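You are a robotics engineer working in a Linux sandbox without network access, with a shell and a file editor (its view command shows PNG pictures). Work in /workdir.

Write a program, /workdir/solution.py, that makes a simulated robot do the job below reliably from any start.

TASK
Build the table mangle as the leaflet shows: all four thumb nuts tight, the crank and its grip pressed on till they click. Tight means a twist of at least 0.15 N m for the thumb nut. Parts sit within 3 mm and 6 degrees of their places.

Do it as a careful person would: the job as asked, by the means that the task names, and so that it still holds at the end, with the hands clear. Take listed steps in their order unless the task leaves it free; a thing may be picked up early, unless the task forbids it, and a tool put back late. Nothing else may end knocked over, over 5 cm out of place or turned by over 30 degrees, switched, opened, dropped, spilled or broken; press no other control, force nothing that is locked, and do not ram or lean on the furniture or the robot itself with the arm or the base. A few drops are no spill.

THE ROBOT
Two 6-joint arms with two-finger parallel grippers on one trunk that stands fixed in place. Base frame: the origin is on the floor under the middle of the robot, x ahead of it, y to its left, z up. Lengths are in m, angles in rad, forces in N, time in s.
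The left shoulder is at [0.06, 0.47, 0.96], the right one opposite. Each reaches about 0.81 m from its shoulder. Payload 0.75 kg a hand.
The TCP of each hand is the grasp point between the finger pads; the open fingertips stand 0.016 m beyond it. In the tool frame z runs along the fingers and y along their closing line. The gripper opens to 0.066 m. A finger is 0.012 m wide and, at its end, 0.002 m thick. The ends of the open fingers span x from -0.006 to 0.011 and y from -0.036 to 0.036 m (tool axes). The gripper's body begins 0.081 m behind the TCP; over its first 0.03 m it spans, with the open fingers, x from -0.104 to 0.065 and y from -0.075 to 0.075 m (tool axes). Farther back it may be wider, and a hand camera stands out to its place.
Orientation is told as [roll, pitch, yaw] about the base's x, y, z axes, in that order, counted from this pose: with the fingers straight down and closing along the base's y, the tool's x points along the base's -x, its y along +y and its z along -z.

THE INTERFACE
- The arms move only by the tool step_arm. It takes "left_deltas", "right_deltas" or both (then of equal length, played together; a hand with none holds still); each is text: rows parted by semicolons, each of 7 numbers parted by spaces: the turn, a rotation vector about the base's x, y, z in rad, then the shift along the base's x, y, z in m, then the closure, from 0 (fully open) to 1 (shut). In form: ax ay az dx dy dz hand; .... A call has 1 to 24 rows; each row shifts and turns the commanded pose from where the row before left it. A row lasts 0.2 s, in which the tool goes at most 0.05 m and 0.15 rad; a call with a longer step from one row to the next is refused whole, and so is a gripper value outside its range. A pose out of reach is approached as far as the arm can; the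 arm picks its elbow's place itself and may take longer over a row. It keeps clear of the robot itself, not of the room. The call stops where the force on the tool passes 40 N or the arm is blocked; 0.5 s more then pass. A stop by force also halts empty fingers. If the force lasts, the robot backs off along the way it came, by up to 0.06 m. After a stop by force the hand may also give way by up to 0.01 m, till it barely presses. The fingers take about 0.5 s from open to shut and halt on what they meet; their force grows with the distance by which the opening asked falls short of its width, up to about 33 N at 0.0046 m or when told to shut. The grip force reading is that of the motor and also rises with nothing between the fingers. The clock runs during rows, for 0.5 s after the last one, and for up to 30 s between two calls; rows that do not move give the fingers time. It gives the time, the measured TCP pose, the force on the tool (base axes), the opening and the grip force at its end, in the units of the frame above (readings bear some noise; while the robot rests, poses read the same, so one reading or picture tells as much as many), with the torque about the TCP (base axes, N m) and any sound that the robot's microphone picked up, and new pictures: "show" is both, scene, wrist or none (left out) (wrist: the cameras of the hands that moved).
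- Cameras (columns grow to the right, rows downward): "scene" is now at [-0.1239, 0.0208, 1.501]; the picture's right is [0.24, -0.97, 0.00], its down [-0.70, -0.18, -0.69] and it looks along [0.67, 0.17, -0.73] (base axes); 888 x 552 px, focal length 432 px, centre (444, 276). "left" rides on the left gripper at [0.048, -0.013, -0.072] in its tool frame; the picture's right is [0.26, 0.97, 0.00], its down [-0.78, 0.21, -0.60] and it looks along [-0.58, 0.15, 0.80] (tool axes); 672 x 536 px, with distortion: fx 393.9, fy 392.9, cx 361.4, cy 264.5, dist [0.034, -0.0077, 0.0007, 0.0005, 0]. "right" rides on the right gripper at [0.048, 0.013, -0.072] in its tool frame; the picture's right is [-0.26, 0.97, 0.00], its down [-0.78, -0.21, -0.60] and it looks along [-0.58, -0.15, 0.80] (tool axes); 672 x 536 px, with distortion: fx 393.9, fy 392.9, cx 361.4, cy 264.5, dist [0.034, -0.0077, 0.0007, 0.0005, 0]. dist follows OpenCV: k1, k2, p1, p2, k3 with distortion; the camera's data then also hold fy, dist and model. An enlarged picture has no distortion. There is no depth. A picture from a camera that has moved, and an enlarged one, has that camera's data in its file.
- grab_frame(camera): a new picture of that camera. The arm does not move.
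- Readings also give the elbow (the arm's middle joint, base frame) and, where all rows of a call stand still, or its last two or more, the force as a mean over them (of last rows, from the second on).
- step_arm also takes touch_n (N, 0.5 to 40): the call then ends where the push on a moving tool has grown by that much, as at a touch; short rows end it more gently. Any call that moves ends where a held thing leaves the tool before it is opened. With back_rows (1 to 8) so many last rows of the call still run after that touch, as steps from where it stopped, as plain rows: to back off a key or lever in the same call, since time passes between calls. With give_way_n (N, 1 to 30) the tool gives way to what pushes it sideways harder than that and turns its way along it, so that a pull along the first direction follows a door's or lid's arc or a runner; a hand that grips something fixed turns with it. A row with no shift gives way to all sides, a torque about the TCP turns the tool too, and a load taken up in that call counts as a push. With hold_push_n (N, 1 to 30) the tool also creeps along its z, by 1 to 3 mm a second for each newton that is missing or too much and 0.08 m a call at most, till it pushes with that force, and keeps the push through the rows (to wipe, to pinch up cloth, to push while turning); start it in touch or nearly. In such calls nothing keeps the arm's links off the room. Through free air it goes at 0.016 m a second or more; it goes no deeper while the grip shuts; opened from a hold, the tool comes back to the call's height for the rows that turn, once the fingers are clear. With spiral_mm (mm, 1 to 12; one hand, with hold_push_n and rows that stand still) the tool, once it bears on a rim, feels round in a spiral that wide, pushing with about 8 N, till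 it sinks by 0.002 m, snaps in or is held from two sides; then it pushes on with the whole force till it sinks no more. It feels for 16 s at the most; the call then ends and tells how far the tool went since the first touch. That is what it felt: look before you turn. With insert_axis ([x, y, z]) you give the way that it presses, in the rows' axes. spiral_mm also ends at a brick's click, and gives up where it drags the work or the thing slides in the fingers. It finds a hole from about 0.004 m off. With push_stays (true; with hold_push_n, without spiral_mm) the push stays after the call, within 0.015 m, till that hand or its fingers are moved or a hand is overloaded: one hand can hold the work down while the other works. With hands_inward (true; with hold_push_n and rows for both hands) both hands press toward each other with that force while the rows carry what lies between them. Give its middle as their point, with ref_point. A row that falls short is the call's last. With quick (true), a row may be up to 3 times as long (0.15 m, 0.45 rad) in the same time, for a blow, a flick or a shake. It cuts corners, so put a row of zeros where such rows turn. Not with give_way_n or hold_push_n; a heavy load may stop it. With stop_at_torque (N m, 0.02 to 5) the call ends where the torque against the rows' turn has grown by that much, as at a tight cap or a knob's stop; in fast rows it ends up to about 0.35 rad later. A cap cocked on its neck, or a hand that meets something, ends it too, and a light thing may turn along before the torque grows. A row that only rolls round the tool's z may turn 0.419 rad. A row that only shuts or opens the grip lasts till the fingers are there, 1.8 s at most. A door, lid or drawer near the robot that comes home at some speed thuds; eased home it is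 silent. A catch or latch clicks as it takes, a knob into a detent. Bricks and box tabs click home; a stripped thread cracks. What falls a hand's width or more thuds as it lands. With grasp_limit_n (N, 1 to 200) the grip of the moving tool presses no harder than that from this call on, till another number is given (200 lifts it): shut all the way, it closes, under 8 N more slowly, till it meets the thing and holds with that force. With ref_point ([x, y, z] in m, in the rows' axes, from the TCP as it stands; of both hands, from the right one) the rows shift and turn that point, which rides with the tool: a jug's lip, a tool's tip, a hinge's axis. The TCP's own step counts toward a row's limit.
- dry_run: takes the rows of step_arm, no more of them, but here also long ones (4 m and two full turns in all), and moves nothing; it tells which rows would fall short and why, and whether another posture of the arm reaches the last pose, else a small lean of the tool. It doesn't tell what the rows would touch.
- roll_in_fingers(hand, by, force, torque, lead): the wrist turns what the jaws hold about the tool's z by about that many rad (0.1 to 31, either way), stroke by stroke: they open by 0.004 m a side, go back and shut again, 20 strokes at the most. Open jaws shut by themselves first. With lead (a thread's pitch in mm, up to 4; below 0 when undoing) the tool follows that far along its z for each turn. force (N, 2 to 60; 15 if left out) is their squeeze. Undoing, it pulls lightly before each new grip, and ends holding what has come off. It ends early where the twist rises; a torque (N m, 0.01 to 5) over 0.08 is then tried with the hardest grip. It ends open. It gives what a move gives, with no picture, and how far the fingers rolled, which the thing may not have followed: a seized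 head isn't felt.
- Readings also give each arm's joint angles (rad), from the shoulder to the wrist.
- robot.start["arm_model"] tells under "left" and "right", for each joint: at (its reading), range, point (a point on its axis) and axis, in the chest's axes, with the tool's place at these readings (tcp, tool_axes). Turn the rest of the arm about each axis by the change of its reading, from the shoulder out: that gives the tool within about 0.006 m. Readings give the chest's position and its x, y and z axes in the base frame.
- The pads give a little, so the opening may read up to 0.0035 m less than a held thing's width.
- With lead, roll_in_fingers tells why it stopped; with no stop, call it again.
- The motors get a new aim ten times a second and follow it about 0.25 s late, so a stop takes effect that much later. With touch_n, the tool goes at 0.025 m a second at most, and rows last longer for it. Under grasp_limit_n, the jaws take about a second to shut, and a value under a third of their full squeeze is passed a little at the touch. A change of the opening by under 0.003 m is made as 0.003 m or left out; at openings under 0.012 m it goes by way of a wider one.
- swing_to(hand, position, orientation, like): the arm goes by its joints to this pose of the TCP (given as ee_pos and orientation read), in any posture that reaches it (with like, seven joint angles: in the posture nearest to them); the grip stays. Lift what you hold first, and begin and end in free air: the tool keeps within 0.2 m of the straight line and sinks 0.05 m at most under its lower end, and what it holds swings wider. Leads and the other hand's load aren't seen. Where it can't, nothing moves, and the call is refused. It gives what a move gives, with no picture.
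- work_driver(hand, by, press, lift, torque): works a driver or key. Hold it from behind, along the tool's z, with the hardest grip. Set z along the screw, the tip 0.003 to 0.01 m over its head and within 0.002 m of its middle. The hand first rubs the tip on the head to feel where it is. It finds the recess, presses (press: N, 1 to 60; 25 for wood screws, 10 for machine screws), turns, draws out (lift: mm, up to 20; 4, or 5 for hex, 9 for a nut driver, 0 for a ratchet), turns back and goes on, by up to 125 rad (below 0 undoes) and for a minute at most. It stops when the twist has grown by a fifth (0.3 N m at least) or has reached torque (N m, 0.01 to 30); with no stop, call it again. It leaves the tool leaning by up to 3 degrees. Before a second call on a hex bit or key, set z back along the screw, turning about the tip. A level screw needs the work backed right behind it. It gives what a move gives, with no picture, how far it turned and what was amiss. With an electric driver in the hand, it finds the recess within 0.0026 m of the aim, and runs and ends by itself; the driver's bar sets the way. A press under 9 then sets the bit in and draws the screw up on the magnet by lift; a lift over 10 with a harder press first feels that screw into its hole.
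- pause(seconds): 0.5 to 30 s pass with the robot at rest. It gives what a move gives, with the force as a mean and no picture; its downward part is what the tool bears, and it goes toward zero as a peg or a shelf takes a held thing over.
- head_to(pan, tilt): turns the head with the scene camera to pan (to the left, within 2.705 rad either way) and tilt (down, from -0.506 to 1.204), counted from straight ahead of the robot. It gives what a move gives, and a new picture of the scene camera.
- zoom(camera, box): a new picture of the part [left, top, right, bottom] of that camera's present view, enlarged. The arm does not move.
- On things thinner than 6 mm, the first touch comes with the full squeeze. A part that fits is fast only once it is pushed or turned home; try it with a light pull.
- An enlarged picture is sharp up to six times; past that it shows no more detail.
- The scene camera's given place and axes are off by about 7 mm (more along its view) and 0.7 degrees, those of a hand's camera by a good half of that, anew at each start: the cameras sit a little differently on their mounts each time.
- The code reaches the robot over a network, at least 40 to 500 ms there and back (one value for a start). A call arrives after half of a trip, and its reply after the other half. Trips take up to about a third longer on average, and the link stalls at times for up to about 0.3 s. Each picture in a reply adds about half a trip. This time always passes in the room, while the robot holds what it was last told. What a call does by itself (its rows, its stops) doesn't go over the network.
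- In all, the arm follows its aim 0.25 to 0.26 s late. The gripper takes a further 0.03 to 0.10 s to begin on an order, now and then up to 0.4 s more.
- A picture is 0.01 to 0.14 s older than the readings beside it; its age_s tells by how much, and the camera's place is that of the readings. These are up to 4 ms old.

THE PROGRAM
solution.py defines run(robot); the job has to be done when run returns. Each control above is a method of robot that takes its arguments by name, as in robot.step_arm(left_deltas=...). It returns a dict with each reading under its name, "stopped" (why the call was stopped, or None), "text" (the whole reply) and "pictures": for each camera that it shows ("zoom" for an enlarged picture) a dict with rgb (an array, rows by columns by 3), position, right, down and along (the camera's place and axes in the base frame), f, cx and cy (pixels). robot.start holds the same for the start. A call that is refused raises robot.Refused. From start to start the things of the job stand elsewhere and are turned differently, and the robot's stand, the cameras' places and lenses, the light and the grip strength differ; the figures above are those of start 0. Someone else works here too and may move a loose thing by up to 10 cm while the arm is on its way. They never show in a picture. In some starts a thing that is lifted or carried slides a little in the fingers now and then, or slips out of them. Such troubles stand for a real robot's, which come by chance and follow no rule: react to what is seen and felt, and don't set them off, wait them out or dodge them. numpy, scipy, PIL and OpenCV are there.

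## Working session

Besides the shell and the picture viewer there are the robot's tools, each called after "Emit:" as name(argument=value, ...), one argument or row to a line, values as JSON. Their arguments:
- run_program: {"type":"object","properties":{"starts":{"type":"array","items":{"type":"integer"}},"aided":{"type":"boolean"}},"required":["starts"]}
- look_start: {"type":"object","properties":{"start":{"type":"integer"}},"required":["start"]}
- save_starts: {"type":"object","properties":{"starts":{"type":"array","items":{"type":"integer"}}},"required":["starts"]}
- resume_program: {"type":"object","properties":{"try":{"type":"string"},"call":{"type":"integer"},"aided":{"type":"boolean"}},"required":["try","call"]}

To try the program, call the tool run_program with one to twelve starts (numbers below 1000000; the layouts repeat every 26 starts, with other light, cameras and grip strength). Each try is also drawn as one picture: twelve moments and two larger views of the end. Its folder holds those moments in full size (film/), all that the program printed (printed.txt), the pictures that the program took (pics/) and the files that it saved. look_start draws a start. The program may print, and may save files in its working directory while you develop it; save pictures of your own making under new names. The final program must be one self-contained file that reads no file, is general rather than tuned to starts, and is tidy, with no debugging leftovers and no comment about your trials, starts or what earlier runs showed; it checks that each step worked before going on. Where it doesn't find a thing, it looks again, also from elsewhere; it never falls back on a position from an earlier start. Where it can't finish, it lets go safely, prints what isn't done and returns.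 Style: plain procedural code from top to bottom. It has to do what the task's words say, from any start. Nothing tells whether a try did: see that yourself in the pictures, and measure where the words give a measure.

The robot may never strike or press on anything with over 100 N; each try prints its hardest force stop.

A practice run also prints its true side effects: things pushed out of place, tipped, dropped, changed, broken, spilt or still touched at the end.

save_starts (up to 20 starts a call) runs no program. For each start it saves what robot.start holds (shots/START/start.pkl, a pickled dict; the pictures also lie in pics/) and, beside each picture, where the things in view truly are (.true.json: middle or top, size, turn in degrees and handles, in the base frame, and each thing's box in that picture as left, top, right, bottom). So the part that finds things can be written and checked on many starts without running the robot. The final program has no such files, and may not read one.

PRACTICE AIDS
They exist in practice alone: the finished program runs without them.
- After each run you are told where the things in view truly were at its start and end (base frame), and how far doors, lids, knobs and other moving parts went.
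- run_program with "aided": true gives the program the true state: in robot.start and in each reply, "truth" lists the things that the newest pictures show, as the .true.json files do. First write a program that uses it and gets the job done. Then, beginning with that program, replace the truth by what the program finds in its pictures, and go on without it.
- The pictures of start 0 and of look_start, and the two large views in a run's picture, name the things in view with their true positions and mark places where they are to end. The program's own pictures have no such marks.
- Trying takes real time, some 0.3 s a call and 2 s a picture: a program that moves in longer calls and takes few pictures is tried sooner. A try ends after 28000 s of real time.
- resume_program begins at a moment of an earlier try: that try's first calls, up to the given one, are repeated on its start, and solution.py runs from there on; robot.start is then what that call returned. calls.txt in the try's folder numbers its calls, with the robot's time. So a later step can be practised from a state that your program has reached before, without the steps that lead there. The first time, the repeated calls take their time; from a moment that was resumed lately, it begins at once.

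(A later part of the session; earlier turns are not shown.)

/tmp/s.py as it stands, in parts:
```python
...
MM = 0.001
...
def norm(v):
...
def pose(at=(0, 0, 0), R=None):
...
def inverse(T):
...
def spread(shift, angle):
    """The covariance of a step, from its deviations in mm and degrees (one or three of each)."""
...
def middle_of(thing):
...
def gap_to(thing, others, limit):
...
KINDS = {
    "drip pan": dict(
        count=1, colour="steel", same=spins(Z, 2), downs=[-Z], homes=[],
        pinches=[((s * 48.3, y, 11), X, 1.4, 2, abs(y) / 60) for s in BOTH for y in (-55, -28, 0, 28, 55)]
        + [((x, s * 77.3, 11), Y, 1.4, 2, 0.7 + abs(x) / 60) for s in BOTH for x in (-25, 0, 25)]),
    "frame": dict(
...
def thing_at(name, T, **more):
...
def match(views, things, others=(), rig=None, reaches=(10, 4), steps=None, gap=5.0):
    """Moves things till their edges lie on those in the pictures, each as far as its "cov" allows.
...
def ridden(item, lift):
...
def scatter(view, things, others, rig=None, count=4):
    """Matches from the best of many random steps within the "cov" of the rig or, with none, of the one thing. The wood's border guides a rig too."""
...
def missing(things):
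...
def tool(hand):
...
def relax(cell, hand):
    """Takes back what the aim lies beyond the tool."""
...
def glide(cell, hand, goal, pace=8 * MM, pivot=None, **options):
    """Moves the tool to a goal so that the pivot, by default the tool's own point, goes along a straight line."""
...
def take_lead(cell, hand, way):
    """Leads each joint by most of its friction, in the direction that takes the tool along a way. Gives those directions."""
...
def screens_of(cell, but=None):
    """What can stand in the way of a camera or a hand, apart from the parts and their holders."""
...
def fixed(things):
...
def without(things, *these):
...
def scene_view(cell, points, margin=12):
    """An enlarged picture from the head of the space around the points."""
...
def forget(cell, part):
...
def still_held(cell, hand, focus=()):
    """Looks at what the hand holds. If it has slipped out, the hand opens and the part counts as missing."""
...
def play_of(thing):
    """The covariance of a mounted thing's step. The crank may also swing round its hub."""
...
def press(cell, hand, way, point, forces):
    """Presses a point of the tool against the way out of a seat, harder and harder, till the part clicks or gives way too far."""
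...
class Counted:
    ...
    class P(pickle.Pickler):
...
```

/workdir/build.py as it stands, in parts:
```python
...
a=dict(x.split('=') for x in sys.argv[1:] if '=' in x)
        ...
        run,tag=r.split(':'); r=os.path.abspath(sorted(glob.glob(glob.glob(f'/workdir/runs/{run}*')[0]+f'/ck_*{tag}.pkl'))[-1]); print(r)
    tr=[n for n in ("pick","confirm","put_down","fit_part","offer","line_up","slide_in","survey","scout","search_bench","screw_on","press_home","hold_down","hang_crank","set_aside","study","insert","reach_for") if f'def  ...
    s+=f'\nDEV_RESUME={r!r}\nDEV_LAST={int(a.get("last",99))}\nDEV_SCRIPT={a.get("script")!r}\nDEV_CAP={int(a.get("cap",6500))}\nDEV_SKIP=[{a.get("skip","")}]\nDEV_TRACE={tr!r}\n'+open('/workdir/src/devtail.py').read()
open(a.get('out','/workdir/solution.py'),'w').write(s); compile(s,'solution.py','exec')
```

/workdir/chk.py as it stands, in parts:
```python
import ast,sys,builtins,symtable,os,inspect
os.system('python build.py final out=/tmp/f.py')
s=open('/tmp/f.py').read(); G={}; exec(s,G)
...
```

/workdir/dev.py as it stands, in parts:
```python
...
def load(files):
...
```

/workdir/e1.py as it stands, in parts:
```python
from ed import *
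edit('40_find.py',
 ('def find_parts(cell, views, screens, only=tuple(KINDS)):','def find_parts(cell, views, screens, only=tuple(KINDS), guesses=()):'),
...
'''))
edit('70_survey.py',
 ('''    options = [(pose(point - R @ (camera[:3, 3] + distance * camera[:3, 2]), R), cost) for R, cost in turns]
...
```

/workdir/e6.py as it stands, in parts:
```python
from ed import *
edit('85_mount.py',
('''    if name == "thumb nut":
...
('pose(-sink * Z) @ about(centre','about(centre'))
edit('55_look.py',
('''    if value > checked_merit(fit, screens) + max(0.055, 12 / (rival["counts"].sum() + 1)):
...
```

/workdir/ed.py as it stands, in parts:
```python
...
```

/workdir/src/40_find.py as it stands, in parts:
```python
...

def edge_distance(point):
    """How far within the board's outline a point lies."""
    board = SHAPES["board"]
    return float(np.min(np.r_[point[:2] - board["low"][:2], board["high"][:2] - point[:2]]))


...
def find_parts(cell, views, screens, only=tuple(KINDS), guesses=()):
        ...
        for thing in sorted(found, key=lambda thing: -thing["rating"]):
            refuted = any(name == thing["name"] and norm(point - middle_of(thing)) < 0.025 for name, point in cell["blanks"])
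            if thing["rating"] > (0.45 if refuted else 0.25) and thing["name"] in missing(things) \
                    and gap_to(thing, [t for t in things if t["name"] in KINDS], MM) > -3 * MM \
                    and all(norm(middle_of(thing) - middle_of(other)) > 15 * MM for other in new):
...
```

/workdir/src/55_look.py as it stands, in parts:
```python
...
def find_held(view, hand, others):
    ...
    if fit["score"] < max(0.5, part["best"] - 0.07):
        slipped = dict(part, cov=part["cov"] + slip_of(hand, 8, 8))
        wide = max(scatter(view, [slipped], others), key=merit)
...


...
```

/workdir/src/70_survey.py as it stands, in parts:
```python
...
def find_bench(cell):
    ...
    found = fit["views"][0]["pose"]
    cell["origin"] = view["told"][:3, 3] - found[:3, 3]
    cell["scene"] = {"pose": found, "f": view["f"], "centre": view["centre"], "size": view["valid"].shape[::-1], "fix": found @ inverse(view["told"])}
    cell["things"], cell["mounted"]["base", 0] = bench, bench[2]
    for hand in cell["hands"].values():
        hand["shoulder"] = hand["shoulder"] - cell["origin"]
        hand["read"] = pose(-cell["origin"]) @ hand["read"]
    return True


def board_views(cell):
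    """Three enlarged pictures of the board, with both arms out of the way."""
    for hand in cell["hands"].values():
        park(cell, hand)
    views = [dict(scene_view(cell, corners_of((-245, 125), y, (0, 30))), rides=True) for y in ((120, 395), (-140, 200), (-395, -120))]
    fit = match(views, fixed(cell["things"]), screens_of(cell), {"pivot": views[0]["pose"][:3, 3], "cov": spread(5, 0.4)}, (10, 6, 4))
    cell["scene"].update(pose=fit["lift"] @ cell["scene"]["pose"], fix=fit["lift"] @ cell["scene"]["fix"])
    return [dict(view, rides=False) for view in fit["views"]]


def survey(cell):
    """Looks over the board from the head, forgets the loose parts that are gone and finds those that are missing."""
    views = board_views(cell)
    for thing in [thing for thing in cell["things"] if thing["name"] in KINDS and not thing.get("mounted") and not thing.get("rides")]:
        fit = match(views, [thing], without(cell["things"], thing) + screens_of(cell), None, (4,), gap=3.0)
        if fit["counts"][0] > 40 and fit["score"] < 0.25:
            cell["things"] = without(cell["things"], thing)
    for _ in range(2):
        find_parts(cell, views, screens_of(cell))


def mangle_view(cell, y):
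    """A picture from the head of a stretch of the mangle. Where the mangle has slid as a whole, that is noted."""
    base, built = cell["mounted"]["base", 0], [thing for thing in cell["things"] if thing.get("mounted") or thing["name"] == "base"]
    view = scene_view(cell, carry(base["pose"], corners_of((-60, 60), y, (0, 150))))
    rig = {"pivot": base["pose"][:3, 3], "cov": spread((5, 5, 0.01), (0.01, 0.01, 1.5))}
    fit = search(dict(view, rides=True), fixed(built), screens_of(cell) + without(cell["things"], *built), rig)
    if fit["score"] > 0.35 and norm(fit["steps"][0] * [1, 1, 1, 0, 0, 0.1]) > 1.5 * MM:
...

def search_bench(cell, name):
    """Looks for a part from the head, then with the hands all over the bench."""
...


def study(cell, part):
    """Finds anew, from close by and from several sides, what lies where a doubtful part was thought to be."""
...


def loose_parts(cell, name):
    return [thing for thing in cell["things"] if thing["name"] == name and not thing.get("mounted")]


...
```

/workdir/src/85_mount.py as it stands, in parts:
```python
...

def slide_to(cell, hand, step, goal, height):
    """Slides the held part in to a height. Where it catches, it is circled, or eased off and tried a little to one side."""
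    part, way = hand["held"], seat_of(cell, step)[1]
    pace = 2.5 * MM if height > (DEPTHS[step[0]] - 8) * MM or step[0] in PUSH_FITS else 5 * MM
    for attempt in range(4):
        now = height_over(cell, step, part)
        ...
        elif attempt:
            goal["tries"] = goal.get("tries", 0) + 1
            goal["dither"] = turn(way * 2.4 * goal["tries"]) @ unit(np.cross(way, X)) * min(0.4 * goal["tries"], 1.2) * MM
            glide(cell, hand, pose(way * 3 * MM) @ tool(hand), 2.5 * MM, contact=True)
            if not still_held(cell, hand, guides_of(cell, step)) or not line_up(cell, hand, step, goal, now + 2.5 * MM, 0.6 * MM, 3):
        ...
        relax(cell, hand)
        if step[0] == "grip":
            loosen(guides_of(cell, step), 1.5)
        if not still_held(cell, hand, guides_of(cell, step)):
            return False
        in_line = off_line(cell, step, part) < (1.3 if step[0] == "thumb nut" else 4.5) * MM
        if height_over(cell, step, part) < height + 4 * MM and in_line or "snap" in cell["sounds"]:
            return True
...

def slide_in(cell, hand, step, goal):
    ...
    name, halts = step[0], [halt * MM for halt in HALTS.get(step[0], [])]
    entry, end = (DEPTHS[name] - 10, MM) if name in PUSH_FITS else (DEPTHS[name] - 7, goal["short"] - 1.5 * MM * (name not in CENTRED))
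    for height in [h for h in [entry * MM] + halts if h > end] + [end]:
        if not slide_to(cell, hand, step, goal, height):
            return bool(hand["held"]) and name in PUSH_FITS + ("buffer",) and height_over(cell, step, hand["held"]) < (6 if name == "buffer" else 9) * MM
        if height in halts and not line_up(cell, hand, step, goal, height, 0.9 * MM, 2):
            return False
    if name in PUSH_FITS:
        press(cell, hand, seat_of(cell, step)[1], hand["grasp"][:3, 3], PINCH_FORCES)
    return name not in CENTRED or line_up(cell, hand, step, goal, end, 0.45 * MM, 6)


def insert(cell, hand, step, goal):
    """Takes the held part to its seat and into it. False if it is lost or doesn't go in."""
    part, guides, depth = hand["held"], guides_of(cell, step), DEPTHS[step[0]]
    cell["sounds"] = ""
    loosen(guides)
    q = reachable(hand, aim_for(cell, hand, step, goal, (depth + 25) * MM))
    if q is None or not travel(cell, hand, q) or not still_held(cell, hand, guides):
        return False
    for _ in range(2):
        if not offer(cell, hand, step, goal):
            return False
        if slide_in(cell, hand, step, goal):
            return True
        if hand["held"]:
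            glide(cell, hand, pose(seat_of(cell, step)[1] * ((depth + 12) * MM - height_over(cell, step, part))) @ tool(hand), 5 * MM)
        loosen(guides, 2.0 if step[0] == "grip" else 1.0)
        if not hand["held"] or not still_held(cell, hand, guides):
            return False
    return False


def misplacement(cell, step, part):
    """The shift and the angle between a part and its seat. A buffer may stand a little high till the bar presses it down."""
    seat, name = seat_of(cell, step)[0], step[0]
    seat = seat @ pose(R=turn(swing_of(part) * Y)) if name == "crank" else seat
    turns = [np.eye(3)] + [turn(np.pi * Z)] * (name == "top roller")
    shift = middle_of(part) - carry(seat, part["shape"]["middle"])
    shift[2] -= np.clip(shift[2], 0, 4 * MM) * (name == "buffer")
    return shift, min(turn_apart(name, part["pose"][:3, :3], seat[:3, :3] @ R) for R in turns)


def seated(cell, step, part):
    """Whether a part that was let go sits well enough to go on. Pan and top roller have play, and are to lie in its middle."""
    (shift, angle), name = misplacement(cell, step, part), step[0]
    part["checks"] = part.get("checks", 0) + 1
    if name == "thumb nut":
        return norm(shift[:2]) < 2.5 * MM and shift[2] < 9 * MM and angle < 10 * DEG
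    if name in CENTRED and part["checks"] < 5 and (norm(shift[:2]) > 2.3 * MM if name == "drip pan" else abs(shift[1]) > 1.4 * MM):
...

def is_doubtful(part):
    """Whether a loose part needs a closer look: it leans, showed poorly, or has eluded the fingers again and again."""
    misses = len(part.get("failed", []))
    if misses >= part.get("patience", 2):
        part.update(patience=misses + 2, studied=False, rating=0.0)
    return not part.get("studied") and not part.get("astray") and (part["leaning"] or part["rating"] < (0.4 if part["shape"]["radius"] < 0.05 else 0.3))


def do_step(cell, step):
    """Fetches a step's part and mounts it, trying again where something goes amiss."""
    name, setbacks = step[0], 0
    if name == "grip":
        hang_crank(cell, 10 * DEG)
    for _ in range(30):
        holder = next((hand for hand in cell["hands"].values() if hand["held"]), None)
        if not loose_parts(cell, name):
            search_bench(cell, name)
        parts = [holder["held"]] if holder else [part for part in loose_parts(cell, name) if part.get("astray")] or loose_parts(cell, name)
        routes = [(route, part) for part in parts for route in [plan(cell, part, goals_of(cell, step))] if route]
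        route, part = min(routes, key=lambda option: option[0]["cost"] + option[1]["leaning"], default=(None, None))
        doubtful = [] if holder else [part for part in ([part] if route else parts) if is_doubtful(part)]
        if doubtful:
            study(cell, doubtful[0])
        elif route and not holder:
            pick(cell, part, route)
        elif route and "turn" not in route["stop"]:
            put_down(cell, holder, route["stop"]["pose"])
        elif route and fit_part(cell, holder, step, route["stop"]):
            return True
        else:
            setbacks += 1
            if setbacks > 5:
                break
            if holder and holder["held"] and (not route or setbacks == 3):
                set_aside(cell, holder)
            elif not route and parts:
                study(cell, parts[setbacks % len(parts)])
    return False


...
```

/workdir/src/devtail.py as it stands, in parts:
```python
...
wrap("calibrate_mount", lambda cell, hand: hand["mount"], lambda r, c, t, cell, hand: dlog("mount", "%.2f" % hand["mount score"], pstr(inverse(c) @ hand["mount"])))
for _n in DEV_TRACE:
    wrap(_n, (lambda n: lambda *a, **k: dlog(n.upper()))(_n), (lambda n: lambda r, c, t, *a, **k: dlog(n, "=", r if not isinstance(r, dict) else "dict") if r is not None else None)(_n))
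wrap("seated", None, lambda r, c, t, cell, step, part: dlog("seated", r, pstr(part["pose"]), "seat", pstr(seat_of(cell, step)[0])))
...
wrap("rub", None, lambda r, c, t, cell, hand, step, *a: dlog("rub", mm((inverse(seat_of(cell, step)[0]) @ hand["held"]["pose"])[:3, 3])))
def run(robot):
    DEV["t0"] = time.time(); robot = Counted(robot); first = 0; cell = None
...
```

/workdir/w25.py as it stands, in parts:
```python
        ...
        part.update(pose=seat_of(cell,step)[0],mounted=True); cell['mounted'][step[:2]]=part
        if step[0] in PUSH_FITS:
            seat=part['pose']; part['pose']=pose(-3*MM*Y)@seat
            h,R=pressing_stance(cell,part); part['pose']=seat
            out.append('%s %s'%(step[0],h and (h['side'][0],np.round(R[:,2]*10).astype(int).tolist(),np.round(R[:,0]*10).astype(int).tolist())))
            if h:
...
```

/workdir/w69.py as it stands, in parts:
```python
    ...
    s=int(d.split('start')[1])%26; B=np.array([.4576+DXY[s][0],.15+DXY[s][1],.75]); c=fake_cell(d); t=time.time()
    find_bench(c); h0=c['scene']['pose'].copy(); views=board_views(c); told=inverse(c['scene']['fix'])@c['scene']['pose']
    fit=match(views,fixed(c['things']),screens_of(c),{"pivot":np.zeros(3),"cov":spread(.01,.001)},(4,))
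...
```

View /workdir/pics/m.png

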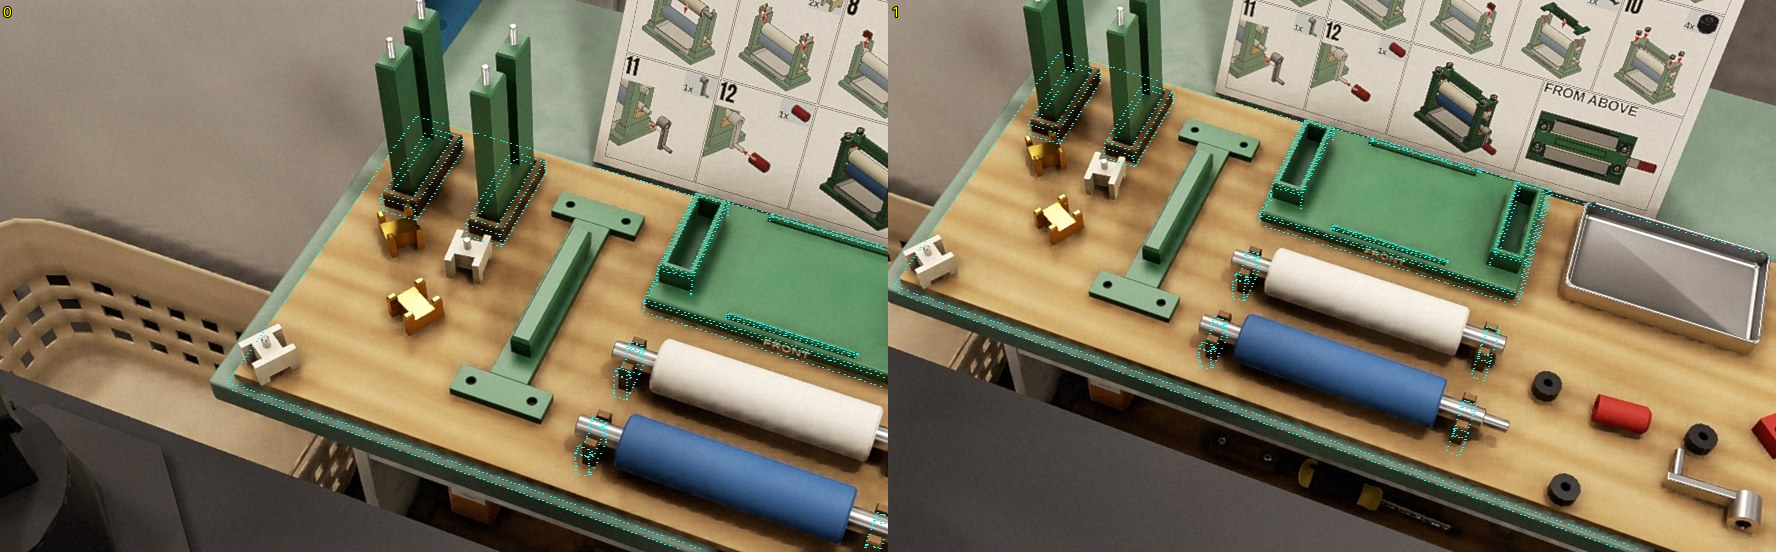

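```bash
cd /workdir && python - <<'E'
from ed import *
between('70_survey.py','def board_views(cell):','def survey(cell):','''def board_views(cell):
    """Three enlarged pictures of the board, with both arms out of the way."""
    for hand in cell["hands"].values():
        park(cell, hand)
    return [scene_view(cell, corners_of((-245, 125), y, (0, 30))) for y in ((120, 395), (-140, 200), (-395, -120))]


def align_head(cell, views):
    """Finds how the head truly stands to the board. The table's edge can pass for the board's, so it starts from many poses."""
    views, bench, screens = [dict(view, rides=True) for view in views], fixed(cell["things"]), screens_of(cell)
    rig = {"pivot": np.array([-0.08, 0, 0]), "cov": spread((8, 8, 14), 1.0)}
    starts = [fit["steps"] for view in views for fit in scatter(view, bench, screens, rig, 5)]
    fit = max((match(views, bench, screens, rig, (10, 6, 4), steps) for steps in starts), key=lambda fit: fit["scores"].sum())
    lift = match(views, bench, screens, rig, (6, 4, 4), fit["steps"])["lift"]
    cell["scene"].update(pose=lift @ cell["scene"]["pose"], fix=lift @ cell["scene"]["fix"])
    shift = (inverse(cell["scene"]["fix"]) @ cell["scene"]["pose"] - cell["scene"]["pose"])[:3, 3] - cell["origin"]
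    shift_origin(cell, shift)
    return [dict(ridden(view, lift), rides=False) for view in views]


def shift_origin(cell, shift):
    cell["origin"] = cell["origin"] + shift
    for hand in cell["hands"].values():
        hand["shoulder"], hand["read"] = hand["shoulder"] - shift, pose(-shift) @ hand["read"]


''')
edit('70_survey.py',
('''    cell["origin"] = view["told"][:3, 3] - found[:3, 3]
''','''    shift_origin(cell, view["told"][:3, 3] - found[:3, 3])
'''),
('''    for hand in cell["hands"].values():
        hand["shoulder"] = hand["shoulder"] - cell["origin"]
        hand["read"] = pose(-cell["origin"]) @ hand["read"]
    return True''','''    return True'''),
('''def survey(cell):
    """Looks over the board from the head, forgets the loose parts that are gone and finds those that are missing."""
    views = board_views(cell)
''','''def survey(cell, views):
    """Forgets the loose parts that the head's views of the board don't show, and finds those that are missing."""
'''),
('''    survey(cell)
    for x, y in''','''    survey(cell, board_views(cell))
    for x, y in'''),
('''            survey(cell)
''','''            survey(cell, align_head(cell, board_views(cell)))
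'''))
E
sed -i 's/views=board_views(c); told/views=align_head(c,board_views(c)); told/' w69.py && python w69.py; rm -rf ov lk log.txt
```

```text
029_start105 1 origin err [ 5.6 -2.   4.9] head err [ 5.6 -2.   4.9] [-0.4 -0.9  0. ] moved [-8.3  4.1 -6.8] score 0.66 [63. 63. 71.] [1097 1273 1821] 3s
029_start107 3 origin err [ 6.  -9.   2.5] head err [ 6.  -9.   2.5] [-0.5 -0.3  0.1] moved [ 1.1 -2.2 -0.8] score 0.62 [60. 58. 66.] [1133 1374 2053] 4s
029_start116 12 origin err [ 1.3  0.2 -3.4] head err [ 1.3  0.2 -3.4] [ 0.1 -0.2 -0.5] moved [ 3.3 -4.3  1.1] score 0.62 [63. 58. 65.] [1273 1289 1787] 3s
029_start127 23 origin err [ 6.3 -0.2 -1.4] head err [ 6.3 -0.2 -1.4] [-0.  -0.6 -0.3] moved [-3.9 -0.2 -1.7] score 0.61 [58. 59. 64.] [1268 1314 1905] 4s
030_start105 1 origin err [ 5.6 -2.1  4.9] head err [ 5.6 -2.1  4.9] [-0.4 -0.9  0. ] moved [-9.1  3.9 -7.2] score 0.66 [64. 63. 71.] [1097 1273 1821] 3s
030_start130 0 origin err [-2.8  3.1  5.8] head err [-2.8  3.1  5.8] [ 0.1  0.7 -0.3] moved [ 8.1 -7.8  4.6] score 0.60 [62. 55. 63.] [1260 1384 1773] 3s
030_start137 7 origin err [ 12.1   2.3 -12. ] head err [ 12.1   2.3 -12. ] [-0.8 -0.  -0.3] moved [5.1 6.3 2.9] score 0.63 [58. 60. 68.] [1119 1307 1853] 4s
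030_start152 22 origin err [ 3.1 -4.9  8. ] head err [ 3.1 -4.9  8. ] [ 0.9  0.5 -0.6] moved [  8.4 -15.7  -1.4] score 0.59 [66. 53. 59.] [1298 1316 2035] 4s
031_start156 0 origin err [-5.7  0.2 -1. ] head err [-5.7  0.2 -1. ] [-0.3  0.3  0.1] moved [ 5.3 -2.8  4.1] score 0.59 [56. 57. 62.] [1182 1229 1902] 3s
031_start170 14 origin err [15.   9.9 -5.2] head err [15.   9.9 -5.2] [-0.3 -0.4  0. ] moved [ 1.8 -0.4  0.1] score 0.63 [61. 57. 68.] [1253 1312 2104] 3s
031_start174 18 origin err [10.7 -3.3 -9.7] head err [10.7 -3.3 -9.7] [-0.6 -0.1  0. ] moved [ 2.2 -1.5  1. ] score 0.60 [60. 57. 62.] [1215 1295 1875] 3s
031_start181 25 origin err [-2.1 -6.7 11.7] head err [-2.1 -6.7 11.7] [ 0.4 -0.5 -0.1] moved [ 0.3 -0.9 -1.7] score 0.61 [55. 57. 67.] [1129 1363 2028] 3s
032_start208 0 origin err [ 5.4 -2.3 -1.2] head err [ 5.4 -2.3 -1.2] [ 0.2  0.1 -0.2] moved [3.2 0.3 1.6] score 0.64 [63. 61. 67.] [1146 1231 1802] 3s
032_start211 3 origin err [ 5.6 -6.7  5. ] head err [ 5.6 -6.7  5. ] [-0.4 -0.4 -0.4] moved [-2.5  4.9 -1.9] score 0.65 [60. 59. 72.] [1188 1364 2050] 3s
032_start222 14 origin err [ 6.5 -1.  -1.1] head err [ 6.5 -1.  -1.1] [ 0.5  0.3 -0.4] moved [ 7.1 -4.1  3.1] score 0.62 [59. 56. 69.] [1278 1352 1951] 3s
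032_start231 23 origin err [ 5.7  3.3 -4.1] head err [ 5.7  3.3 -4.1] [-0.8  0.6 -0.1] moved [9.8 0.8 6.4] score 0.63 [61. 60. 66.] [1231 1205 2032] 3s
035_start263 3 origin err [-6.  -4.5  8.6] head err [-6.  -4.5  8.6] [-0.4  0.1 -0.6] moved [ 1.7  1.2 -0.5] score 0.66 [71. 58. 70.] [ 790 1367 2073] 3s
035_start266 6 origin err [ 7.4  1.2 -5.9] head err [ 7.4  1.2 -5.9] [0.3 0.  0.1] moved [-10.4 -10.9   2.7] score 0.63 [59. 59. 68.] [1253 1249 2054] 3s
035_start274 14 origin err [-3.2 -7.6  9.6] head err [-3.2 -7.6  9.6] [-0.1 -0.1  0.2] moved [ 5.  -6.3  0.7] score 0.62 [59. 58. 67.] [1137 1272 1937] 3s
035_start283 23 origin err [-0.9 -8.5 -3. ] head err [-0.9 -8.5 -3. ] [-1.4 -0.4 -0.3] moved [-23.7  19.6  10.4] score 0.59 [59. 56. 60.] [1170 1279 1862] 3s
```

```bash
cd /workdir && for r in runs/029* runs/03[0-5]*; do awk -v r=${r#runs/} '/STUDY/{s="study"} /SEARCH_BENCH/{s="search"} /CONFIRM/{s="confirm"} /origin/{go=1} go&&/ found /{ $1=$1; print r, s, $0}' $r/log.txt; done | cut -c1-130; python - <<'E'
import pickle,numpy as np
S=pickle.load(open('/workdir/scenes.pkl','rb'))
for s in sorted(S):
    o=[(n[:7],np.round(P[:3,3]*1000).astype(int).tolist()) for n,P,l in S[s] if P[0,3]>.07 or P[0,3]<-.228 or abs(P[1,3])>.37]
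    if o: print(s,o)
E
```

```text
029_start116  28 97 found drip pan [ 8.3 -225.1 -0.1] [ 1. 0. 180.] r0.53
029_start116  30 100 found drip pan [ 8.7 -225.5 -0.3] [ 0.9 0.6 179.6] r0.56
029_start116  32 103 found drip pan [ 8.6 -225.7 -0.1] [ -0.1 0.2 178.6] r0.44
029_start116  34 105 found drip pan [ 8.9 -225. -0.1] [ 0.8 -0.3 180. ] r0.54
029_start116  36 108 found drip pan [ 8.8 -225. -0.1] [ 0.9 -0.1 180. ] r0.54
030_start105 confirm 29 84 found drip pan [ -36.3 -202.4 0.2] [ 0.3 -0.1 178.6] r0.66
030_start137 study 436 713 found upper bearing [-190.9 369.2 -3.5] [ -21.4 -16.3 -103.1] r0.49 lean
030_start152 study 210 342 found lower bearing [ 74.7 305.3 6. ] [ 14.5 89.1 -14.4] r0.29
030_start152 study 215 355 found lower bearing [ 73.2 315.3 22.8] [ 33.6 144.2 -38.7] r0.31 lean
030_start152 confirm 218 363 found lower bearing [ 81.5 296.6 -3.6] [-31. 6.9 -43.3] r0.31 lean
030_start152 study 220 371 found lower bearing [ 84.8 306.3 18.4] [150.5 -54.3 -28.3] r0.30 lean
031_start156 study 414 678 found lower bearing [-63.3 308.1 0.1] [ -0.2 -0.5 109.7] r0.54
031_start156 study 1779 3691 found crank [ 108.8 -344.3 1.2] [-121.5 -33.2 -100.4] r0.40 lean
031_start156 study 2435 4584 found grip [-184.2 -188. 10.8] [ -0.3 0.1 -29.7] r0.61
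031_start174 confirm 853 1522 found thumb nut [ -81.7 -249.4 -0. ] [ 0. -0. -0.] r0.59
031_start181 study 226 393 found lower bearing [ 76.3 339.2 -2.6] [ -9.1 21.5 -45.2] r0.55 lean
031_start181 search 995 1936 found crank [ 50.7 183.6 22.1] [-13.6 -49.7 106.1] r0.31 lean
031_start181 study 1000 1953 found crank [237.2 217.1 33.9] [ 72.6 2.3 -163. ] r0.27 lean
031_start181 search 1009 1982 found crank [ 86.5 -323.7 1. ] [-50.1 74.7 54. ] r0.26
031_start181 study 1017 2007 found crank [ 109.3 -327.5 0.6] [-64.1 -67.5 -69.3] r0.41
032_start208 study 1316 2832 found crank [ 108.5 -344.4 1. ] [-121.2 -32.9 -100.3] r0.39 lean
032_start211 confirm 832 1234 found thumb nut [ 25.4 222.3 10.8] [-67.4 70.4 67.5] r0.49
032_start211 confirm 832 1234 found thumb nut [ 70.5 392.7 0.8] [-126.2 2.4 126.2] r0.28
032_start211 study 976 1516 found thumb nut [279.6 343. 6.6] [ 15.1 -141.1 -6.7] r0.28 lean
032_start211 study 1107 1802 found thumb nut [209.8 375.6 3.1] [-100.2 -3.7 -1.7] r0.38 lean
032_start211 study 1114 1813 found thumb nut [309.2 26.8 -6.8] [22.8 0.6 -0.5] r0.40 lean
032_start222 study 181 341 found lower bearing [ 83. 277.1 -4.1] [ 32.8 -3.8 163. ] r0.52 lean
032_start222 search 943 1775 found thumb nut [-85. -95.1 10.8] [ 14.8 89.1 -14.8] r0.68
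032_start222 search 943 1775 found thumb nut [-259.4 -3.7 -2.6] [ 1.2 59.7 1. ] r0.32 lean
032_start222 study 950 1797 found thumb nut [-90.2 410.4 0.8] [ 12.4 89.4 -12.4] r0.48
032_start222 confirm 954 1811 found thumb nut [ 24.9 340.8 17.1] [-119.8 -1.7 -1.5] r0.27 lean
032_start222 search 1094 2140 found thumb nut [ 54.4 -122.6 10.8] [ 117.7 18.5 -117.7] r0.58
032_start231 study 1121 2062 found crank [-133.6 -46.5 3.4] [ -2.6 105.8 -142.5] r0.51 lean
035_start263 search 238 404 found lower bearing [-109.1 315. 13.6] [ -30.5 -109.7 109.8] r0.69
035_start263 study 245 424 found lower bearing [-108.8 315.2 13.5] [ -30.7 -109.1 109.8] r0.57
035_start263 study 1318 2427 found crank [-134.6 -300.7 3. ] [-69. 29.4 -39.5] r0.47 lean
035_start263 study 1599 2853 found crank [-232.3 -194.3 6. ] [-63.7 -41.1 55.1] r0.40 lean
035_start263 study 1606 2885 found crank [-231.6 -195. 3.9] [-65.3 -40.6 55.6] r0.46 lean
035_start263 confirm part["clicked"] = press_home(cell, part, 3 if found else 1)
035_start266 search 406 849 found upper bearing [-88.2 342.6 -0. ] [ 0.1 0. -7.8] r0.53
035_start266 study 997 2314 found crank [375.3 338.3 1. ] [-11.3 85.1 12.2] r0.26
035_start266 study 1001 2330 found crank [338.2 68. 7.7] [18.5 92.7 12.1] r0.31 lean
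035_start274 study 217 479 found lower bearing [ 82.9 277.1 -4.4] [ 33.5 -4.1 162.8] r0.41 lean
035_start274 search 1066 2586 found crank [-288.5 220.8 35.6] [-47.7 -25.6 168.9] r0.25 lean
035_start274 search 1083 2660 found crank [273.8 287.9 -4. ] [-94.3 100.6 -55. ] r0.28 lean
035_start274 search 1109 2769 found crank [ 1.7 -347.6 0.1] [-63. 77.3 -78.1] r0.47
035_start274 study 1280 3135 found crank [-185.9 -180.3 3.5] [-66.8 -35.2 47.4] r0.44 lean
035_start283 search 1694 2844 found crank [-190.9 -308.5 11. ] [ 66.4 -65.9 71.6] r0.41
035_start283 search 1694 2844 found thumb nut [-254.2 90.6 -2.6] [-0.3 59.6 -1.2] r0.36 lean
035_start283 search 1706 2885 found grip [-139.6 -193.1 11. ] [-0. -0. 3.1] r0.64
035_start283 search 1706 2885 found thumb nut [-256.8 123.9 -2.7] [ 0.2 59. -1.2] r0.34 lean
035_start283 search 1718 2918 found thumb nut [ 108.3 -341.8 4.9] [ -0.4 -180. 0. ] r0.59
0 [('crank', [108, -345, 1])]
2 [('upper b', [133, 376, -10])]
3 [('crank', [27, -372, 61])]
5 [('crank', [5, -373, 14]), ('lower b', [73, 273, 2])]
6 [('crank', [90, 188, 1])]
7 [('buffer', [-144, -374, -2]), ('thumb n', [-59, -372, 1])]
8 [('upper b', [149, 393, 3])]
9 [('crank', [90, 189, 2]), ('lower b', [80, 321, -4])]
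10 [('lower b', [77, 322, -3])]
11 [('thumb n', [-195, -377, -4])]
12 [('lower b', [76, 266, 0])]
13 [('grip', [-238, -160, 11])]
14 [('thumb n', [-173, -374, 1]), ('crank', [-281, 168, 46]), ('lower b', [103, 263, 4])]
15 [('buffer', [86, -347, 8]), ('lower b', [82, 342, -4])]
16 [('crank', [91, 189, 2]), ('lower b', [83, 287, -3])]
17 [('crank', [91, 189, 1])]
18 [('thumb n', [-21, -375, 1]), ('thumb n', [-242, 239, 5]), ('thumb n', [-125, 395, 7])]
20 [('lower b', [-217, 372, 0])]
21 [('lower b', [81, 258, -4]), ('upper b', [135, 389, -10])]
22 [('grip', [-211, -382, 11])]
23 [('thumb n', [111, -344, 5])]
25 [('thumb n', [-197, -373, 1]), ('crank', [134, 211, 58]), ('lower b', [76, 339, -2])]
```

```bash
cd /workdir && grep -n '"table"\|"leaflet"\|"board"' src/20_models.py && python - <<'E'
from ed import *
edit('40_find.py',
('''def edge_distance(point):
    """How far within the board's outline a point lies."""
    board = SHAPES["board"]
    return float(np.min(np.r_[point[:2] - board["low"][:2], board["high"][:2] - point[:2]]))
''','''def edge_distance(point, name="board"):
    """How far within the board's or the table's outline a point lies."""
    return float(np.min(np.r_[point[:2] - SHAPES[name]["low"][:2], SHAPES[name]["high"][:2] - point[:2]]))


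def least_rating(cell, thing):
    """What rating a find needs. It needs more far from the board, at the leaflet, and where a closer look has found nothing."""
    middle = middle_of(thing)
    if edge_distance(middle, "table") < -MM:
        return np.inf
    refuted = any(name == thing["name"] and norm(point - middle) < 0.025 for name, point in cell["blanks"])
    odd = edge_distance(middle) < -0.06 or gap_to(thing, [thing_at("leaflet", np.eye(4))], 3 * MM) < 3 * MM
    return 0.45 if refuted or odd else 0.25
'''),
('''            refuted = any(name == thing["name"] and norm(point - middle_of(thing)) < 0.025 for name, point in cell["blanks"])
            if thing["rating"] > (0.45 if refuted else 0.25) and thing["name"] in missing(things) \\
''','''            if thing["name"] in missing(things) and thing["rating"] > least_rating(cell, thing) \\
'''))
between('70_survey.py','def search_bench(cell, name):','def loose_parts(cell, name):','''def is_doubtful(part):
    """Whether a loose part needs a closer look: it leans, showed poorly, or has eluded the fingers again and again."""
    misses = len(part.get("failed", []))
    if misses >= part.get("patience", 2):
        part.update(patience=misses + 2, studied=False, rating=0.0)
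    return not part.get("studied") and not part.get("astray") and (part["leaning"] or part["rating"] < (0.4 if part["shape"]["radius"] < 0.05 else 0.3))


def study(cell, part):
    """Finds anew, from close by and from several sides, what lies where a doubtful part was thought to be."""
    name, point = part["name"], middle_of(part)
    views = views_round(cell, point, 0.16 + 1.5 * part["shape"]["radius"])
    forget(cell, part)
    known = loose_parts(cell, name)
    find_parts(cell, views, screens_of(cell)[:3], [name], [dict(part, cov=LEANING if part["leaning"] else RESTING)])
    near = [thing for thing in without(loose_parts(cell, name), *known) if norm(middle_of(thing) - point) < 0.04]
    for thing in near:
        thing.update(studied=True, failed=part.get("failed", []), patience=part.get("patience", 2))
    if not near:
        cell["blanks"].append((name, point))


def search_bench(cell, name):
    """Looks for a part from the head, then with the hands all over the bench, beginning near its holder. Doubtful finds are studied."""
    places = np.array([(40, -300, 0), (40, 300, 0), (-150, -290, 0), (-150, 290, 0), (0, 0, 0), (-170, 0, 0), (190, -300, 0), (190, 300, 0)]) * MM
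    homes = [home[:3, 3] for home in KINDS[name]["homes"]]
    for place in [None] + sorted(places, key=lambda place: min((norm(place - home) for home in homes), default=0)):
        if place is None:
            survey(cell, board_views(cell))
        else:
            find_parts(cell, views_round(cell, place, 0.3), screens_of(cell)[:3], [name])
        for _ in range(3):
            for part in list(filter(is_doubtful, loose_parts(cell, name)))[:1]:
                study(cell, part)
        if loose_parts(cell, name):
            return


''')
between('85_mount.py','def is_doubtful(part):','def do_step(cell, step):','')
edit('85_mount.py',
('''            elif not route and parts:
                study(cell, parts[setbacks % len(parts)])
''','''            elif not route and parts and setbacks % 2:
                study(cell, parts[setbacks // 2 % len(parts)])
            elif not route and parts:
                doubt(cell, min(parts, key=lambda part: part["rating"]))
'''))
edit('70_survey.py',('''def study(cell, part):''','''def doubt(cell, part):
    """Drops a part that can't be taken where it seems to lie, and asks more of a new find there."""
    forget(cell, part)
    cell["blanks"].append((part["name"], middle_of(part)))


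def study(cell, part):'''))
E
cat w23.py | head -30
```

```text
49:    "board": shape([block((-230.4, 69.8), span(369.8), (-10, 0))], spacing=3),
83:    "table": shape([block((-236, 330), span(388), (-40, -10))], spacing=8),
84:    "leaflet": shape([solid([(x + back, y, z) for x, z in ((84, -10), (176, 288)) for y in (-232, 204) for back in (0, 40)])], spacing=8),
from dv import *
from w4 import survey as wsurvey, DXY
REG=pickle.load(open('reg.pkl','rb')); S=pickle.load(open('scenes.pkl','rb')); ims=[]; lab=[]
name=os.environ.get('N','crank'); k=int(os.environ.get('K',2))
inner=V['identify']; calls=[]
def ident(view,n,pixel,*a,**kw):
    t=time.time(); r=inner(view,n,pixel,*a,**kw); calls.append('%s:%.2f%s'%(np.round(pixel).astype(int),r['rating'] if r else -1,'L' if r and r['leaning'] else '')); return r
V['identify']=ident
for s in [int(a) for a in sys.argv[1:]] or REG:
    B,T,vs=wsurvey(s); t=time.time(); calls.clear()
    for v,P in zip(vs,REG[s]): v['pose']=P; v['rides']=False
    th=[thing_at(n,np.eye(4)) for n in('board','holders','base')]+[thing_at(n,P,leaning=l,cov=RESTING) for n,P,l in S[s] if n!=name]
    sc=[thing_at(n,np.eye(4)) for n in('table','leaflet')]+[thing_at('platform',pose(np.array([0,0,.96])-B))]; n0=len(th)
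    find_parts([vs[k]],th,sc); new=th[n0:]
    print(s,'%.1fs'%(time.time()-t),[(mm(middle_of(y)).round().tolist(),round(y['rating'],2),y['leaning']) for y in new],[(mm(middle_of(x)).round().tolist(),x['tilt']) for x in T if x['name']==name],*calls,flush=True)
    if new: ims.append(overlay(V,vs[k],new,s=190,crop='auto',gap=2.5)); lab.append(s)
sheet(ims,cols=8,labels=lab)
```

```bash
cd /workdir && sed -n 12,18p src/10_math.py && python - <<'E'
from ed import *
edit('70_survey.py',('''        if loose_parts(cell, name):
            return


''','''        if loose_parts(cell, name):
            return
    cell["blanks"] = [blank for blank in cell["blanks"] if blank[0] != name]


'''))
edit('55_look.py',('''cov=part["cov"] + slip_of(hand, 8, 8))''','''cov=part["cov"] + slip_of(hand, 8, 8) + 9 * play_of(part) * (part["name"] == "crank"))'''))
edit('85_mount.py',
('''    pace = 2.5 * MM if height > (DEPTHS[step[0]] - 8) * MM or step[0] in PUSH_FITS else 5 * MM
''','''    pace = 2.5 * MM if height > (DEPTHS[step[0]] - 8) * MM else 5 * MM
'''),
('''            goal["tries"] = goal.get("tries", 0) + 1
            goal["dither"] = turn(way * 2.4 * goal["tries"]) @ unit(np.cross(way, X)) * min(0.4 * goal["tries"], 1.2) * MM
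''','''            dither(goal)
'''),
('''        if step[0] == "grip":
            loosen(guides_of(cell, step), 1.5)
''',''),
(''' and in_line or "snap" in cell["sounds"]:''',''' and in_line:'''),
('''def slide_to(cell''','''def dither(goal):
    """Sets the aim a little to one side, each time to another."""
    goal["tries"] = goal.get("tries", 0) + 1
    goal["dither"] = turn(goal["way"] * 2.4 * goal["tries"]) @ unit(np.cross(goal["way"], X)) * min(0.4 * goal["tries"], 1.2) * MM


def slide_to(cell'''),
('''    entry, end = (DEPTHS[name] - 10, MM) if name in PUSH_FITS else (DEPTHS[name] - 7, goal["short"] - 1.5 * MM * (name not in CENTRED))
    for height in [h for h in [entry * MM] + halts if h > end] + [end]:
''','''    end = goal["short"] - 1.5 * MM * (name not in CENTRED)
    for height in [h for h in [(DEPTHS[name] - 7) * MM] + halts if h > end] + [end]:
'''),
('''name in PUSH_FITS + ("buffer",) and height_over(cell, step, hand["held"]) < (6 if name == "buffer" else 9) * MM''','''name == "buffer" and height_over(cell, step, hand["held"]) < 6 * MM'''),
('''    if name in PUSH_FITS:
        press(cell, hand, seat_of(cell, step)[1], hand["grasp"][:3, 3], PINCH_FORCES)
    return name not in CENTRED or line_up(cell, hand, step, goal, end, 0.45 * MM, 6)
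''','''    return name not in CENTRED or line_up(cell, hand, step, goal, end, 0.45 * MM, 6)


def ease_on(cell, hand, step, goal):
    """Creeps the held crank or grip up to its pin and on over it, till it falls behind its aim. False if it is lost or stops at the mouth."""
    part, way, depth = hand["held"], seat_of(cell, step)[1], DEPTHS[step[0]] * MM
    lead = take_lead(cell, hand, -way)
    for gap in (6.5 * MM, 3 * MM):
        for _ in range(10):
            if height_over(cell, step, part) > depth + gap:
                creep(cell, hand, lead, -1.3 * MM * way, aim_for(cell, hand, step, goal, 0), hand["grasp"][:3, 3])
        if not still_held(cell, hand, guides_of(cell, step)):
            return False
    due, inside = height_over(cell, step, part), False
    for _ in range(30):
        height = height_over(cell, step, part)
        inside = height < depth - 4 * MM
        if due < -2 * MM or height - due > (8 if inside else 3.5) * MM:
            break
        line = aim_for(cell, hand, step, goal, 0) if height > depth + 0.5 * MM else tool(hand)
        due -= creep(cell, hand, lead, -(2.5 if inside else 1.3) * MM * way, line, hand["grasp"][:3, 3])
    return inside


def push_on(cell, hand, step, goal):
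    """Puts the held crank or grip on its pin, as far as the pinch takes it. False if it is lost or doesn't go on."""
    part, guides, depth = hand["held"], guides_of(cell, step), DEPTHS[step[0]] * MM
    for attempt in range(7):
        glide(cell, hand, aim_for(cell, hand, step, goal, depth + 12 * MM), 6 * MM)
        if not still_held(cell, hand, guides) or not line_up(cell, hand, step, goal, depth + 12 * MM, 1.5 * MM, 5):
            return False
        way = seat_of(cell, step)[1]
        press(cell, hand, way, hand["grasp"][:3, 3], PINCH_FORCES if ease_on(cell, hand, step, goal) else ())
        loosen(guides, 1.5 if step[0] == "grip" else 1.0)
        if not hand["held"] or not still_held(cell, hand, guides):
            return False
        if "snap" in cell["sounds"] or height_over(cell, step, part) < depth / 2 and off_line(cell, step, part) < 4.5 * MM:
            return True
        for _ in range(3):
            if height_over(cell, step, part) < depth + 3 * MM:
                glide(cell, hand, pose(way * (depth + 9 * MM - height_over(cell, step, part))) @ tool(hand), 4 * MM, contact=True)
        if attempt:
            dither(goal)
    return False
'''),
('''    for _ in range(2):
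        if not offer(''','''    if step[0] in PUSH_FITS:
        return push_on(cell, hand, step, goal)
    for _ in range(2):
        if not offer('''),
('''loosen(guides, 2.0 if step[0] == "grip" else 1.0)''','''loosen(guides)'''))
edit('devtail.py',('''def run(robot):''','''def _creep(r, c, t, cell, hand, *a):
    step = STEPS[DEV["index"]]; p = hand["held"]["pose"]; S = seat_of(cell, step)[0]
    dlog("creep %.1f" % (r * 1000), mm(p[:3, 3] - S[:3, 3]), np.round(np.cross(S[:3, 1], p[:3, 1]) / DEG, 1), np.round(hand["wrench"][:3]))
wrap("creep", None, _creep)
_push_on = push_on
def push_on(cell, hand, step, goal):
    global creep
    inner, depth, part = creep, DEPTHS[step[0]] * MM, hand["held"]
    creep = lambda *a: inner(*a) + (height_over(cell, step, part) < depth - 7 * MM)
    for k in range(DEV_REPEAT):
        glide(cell, hand, aim_for(cell, hand, step, goal, depth + 12 * MM), 6 * MM)
        if not still_held(cell, hand, guides_of(cell, step)) or not line_up(cell, hand, step, goal, depth + 12 * MM, 1.5 * MM, 5): break
        ok = ease_on(cell, hand, step, goal); relax(cell, hand); loosen(guides_of(cell, step))
        if not hand["held"] or not still_held(cell, hand, guides_of(cell, step)): break
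        dlog("TRIAL", step[0], ok, mm(part["pose"][:3, 3] - seat_of(cell, step)[0][:3, 3]))
        for _ in range(3):
            if height_over(cell, step, part) < depth + 3 * MM: glide(cell, hand, pose(seat_of(cell, step)[1] * (depth + 9 * MM - height_over(cell, step, part))) @ tool(hand), 4 * MM, contact=True)
    creep = inner
    return bool(hand["held"]) and _push_on(cell, hand, step, goal)
def run(robot):'''))
s=open('build.py').read().replace('"reach_for")','"reach_for","ease_on","push_on")').replace("\\nDEV_TRACE","\\nDEV_REPEAT={int(a.get(\"repeat\",0))}\\nDEV_TRACE"); open('build.py','w').write(s)
E
```

```text
import numpy as np
from scipy.linalg import block_diag
from scipy.sparse import csr_matrix
from scipy.spatial import ConvexHull, cKDTree

cv2.setNumThreads(1)
MM = 0.001
```

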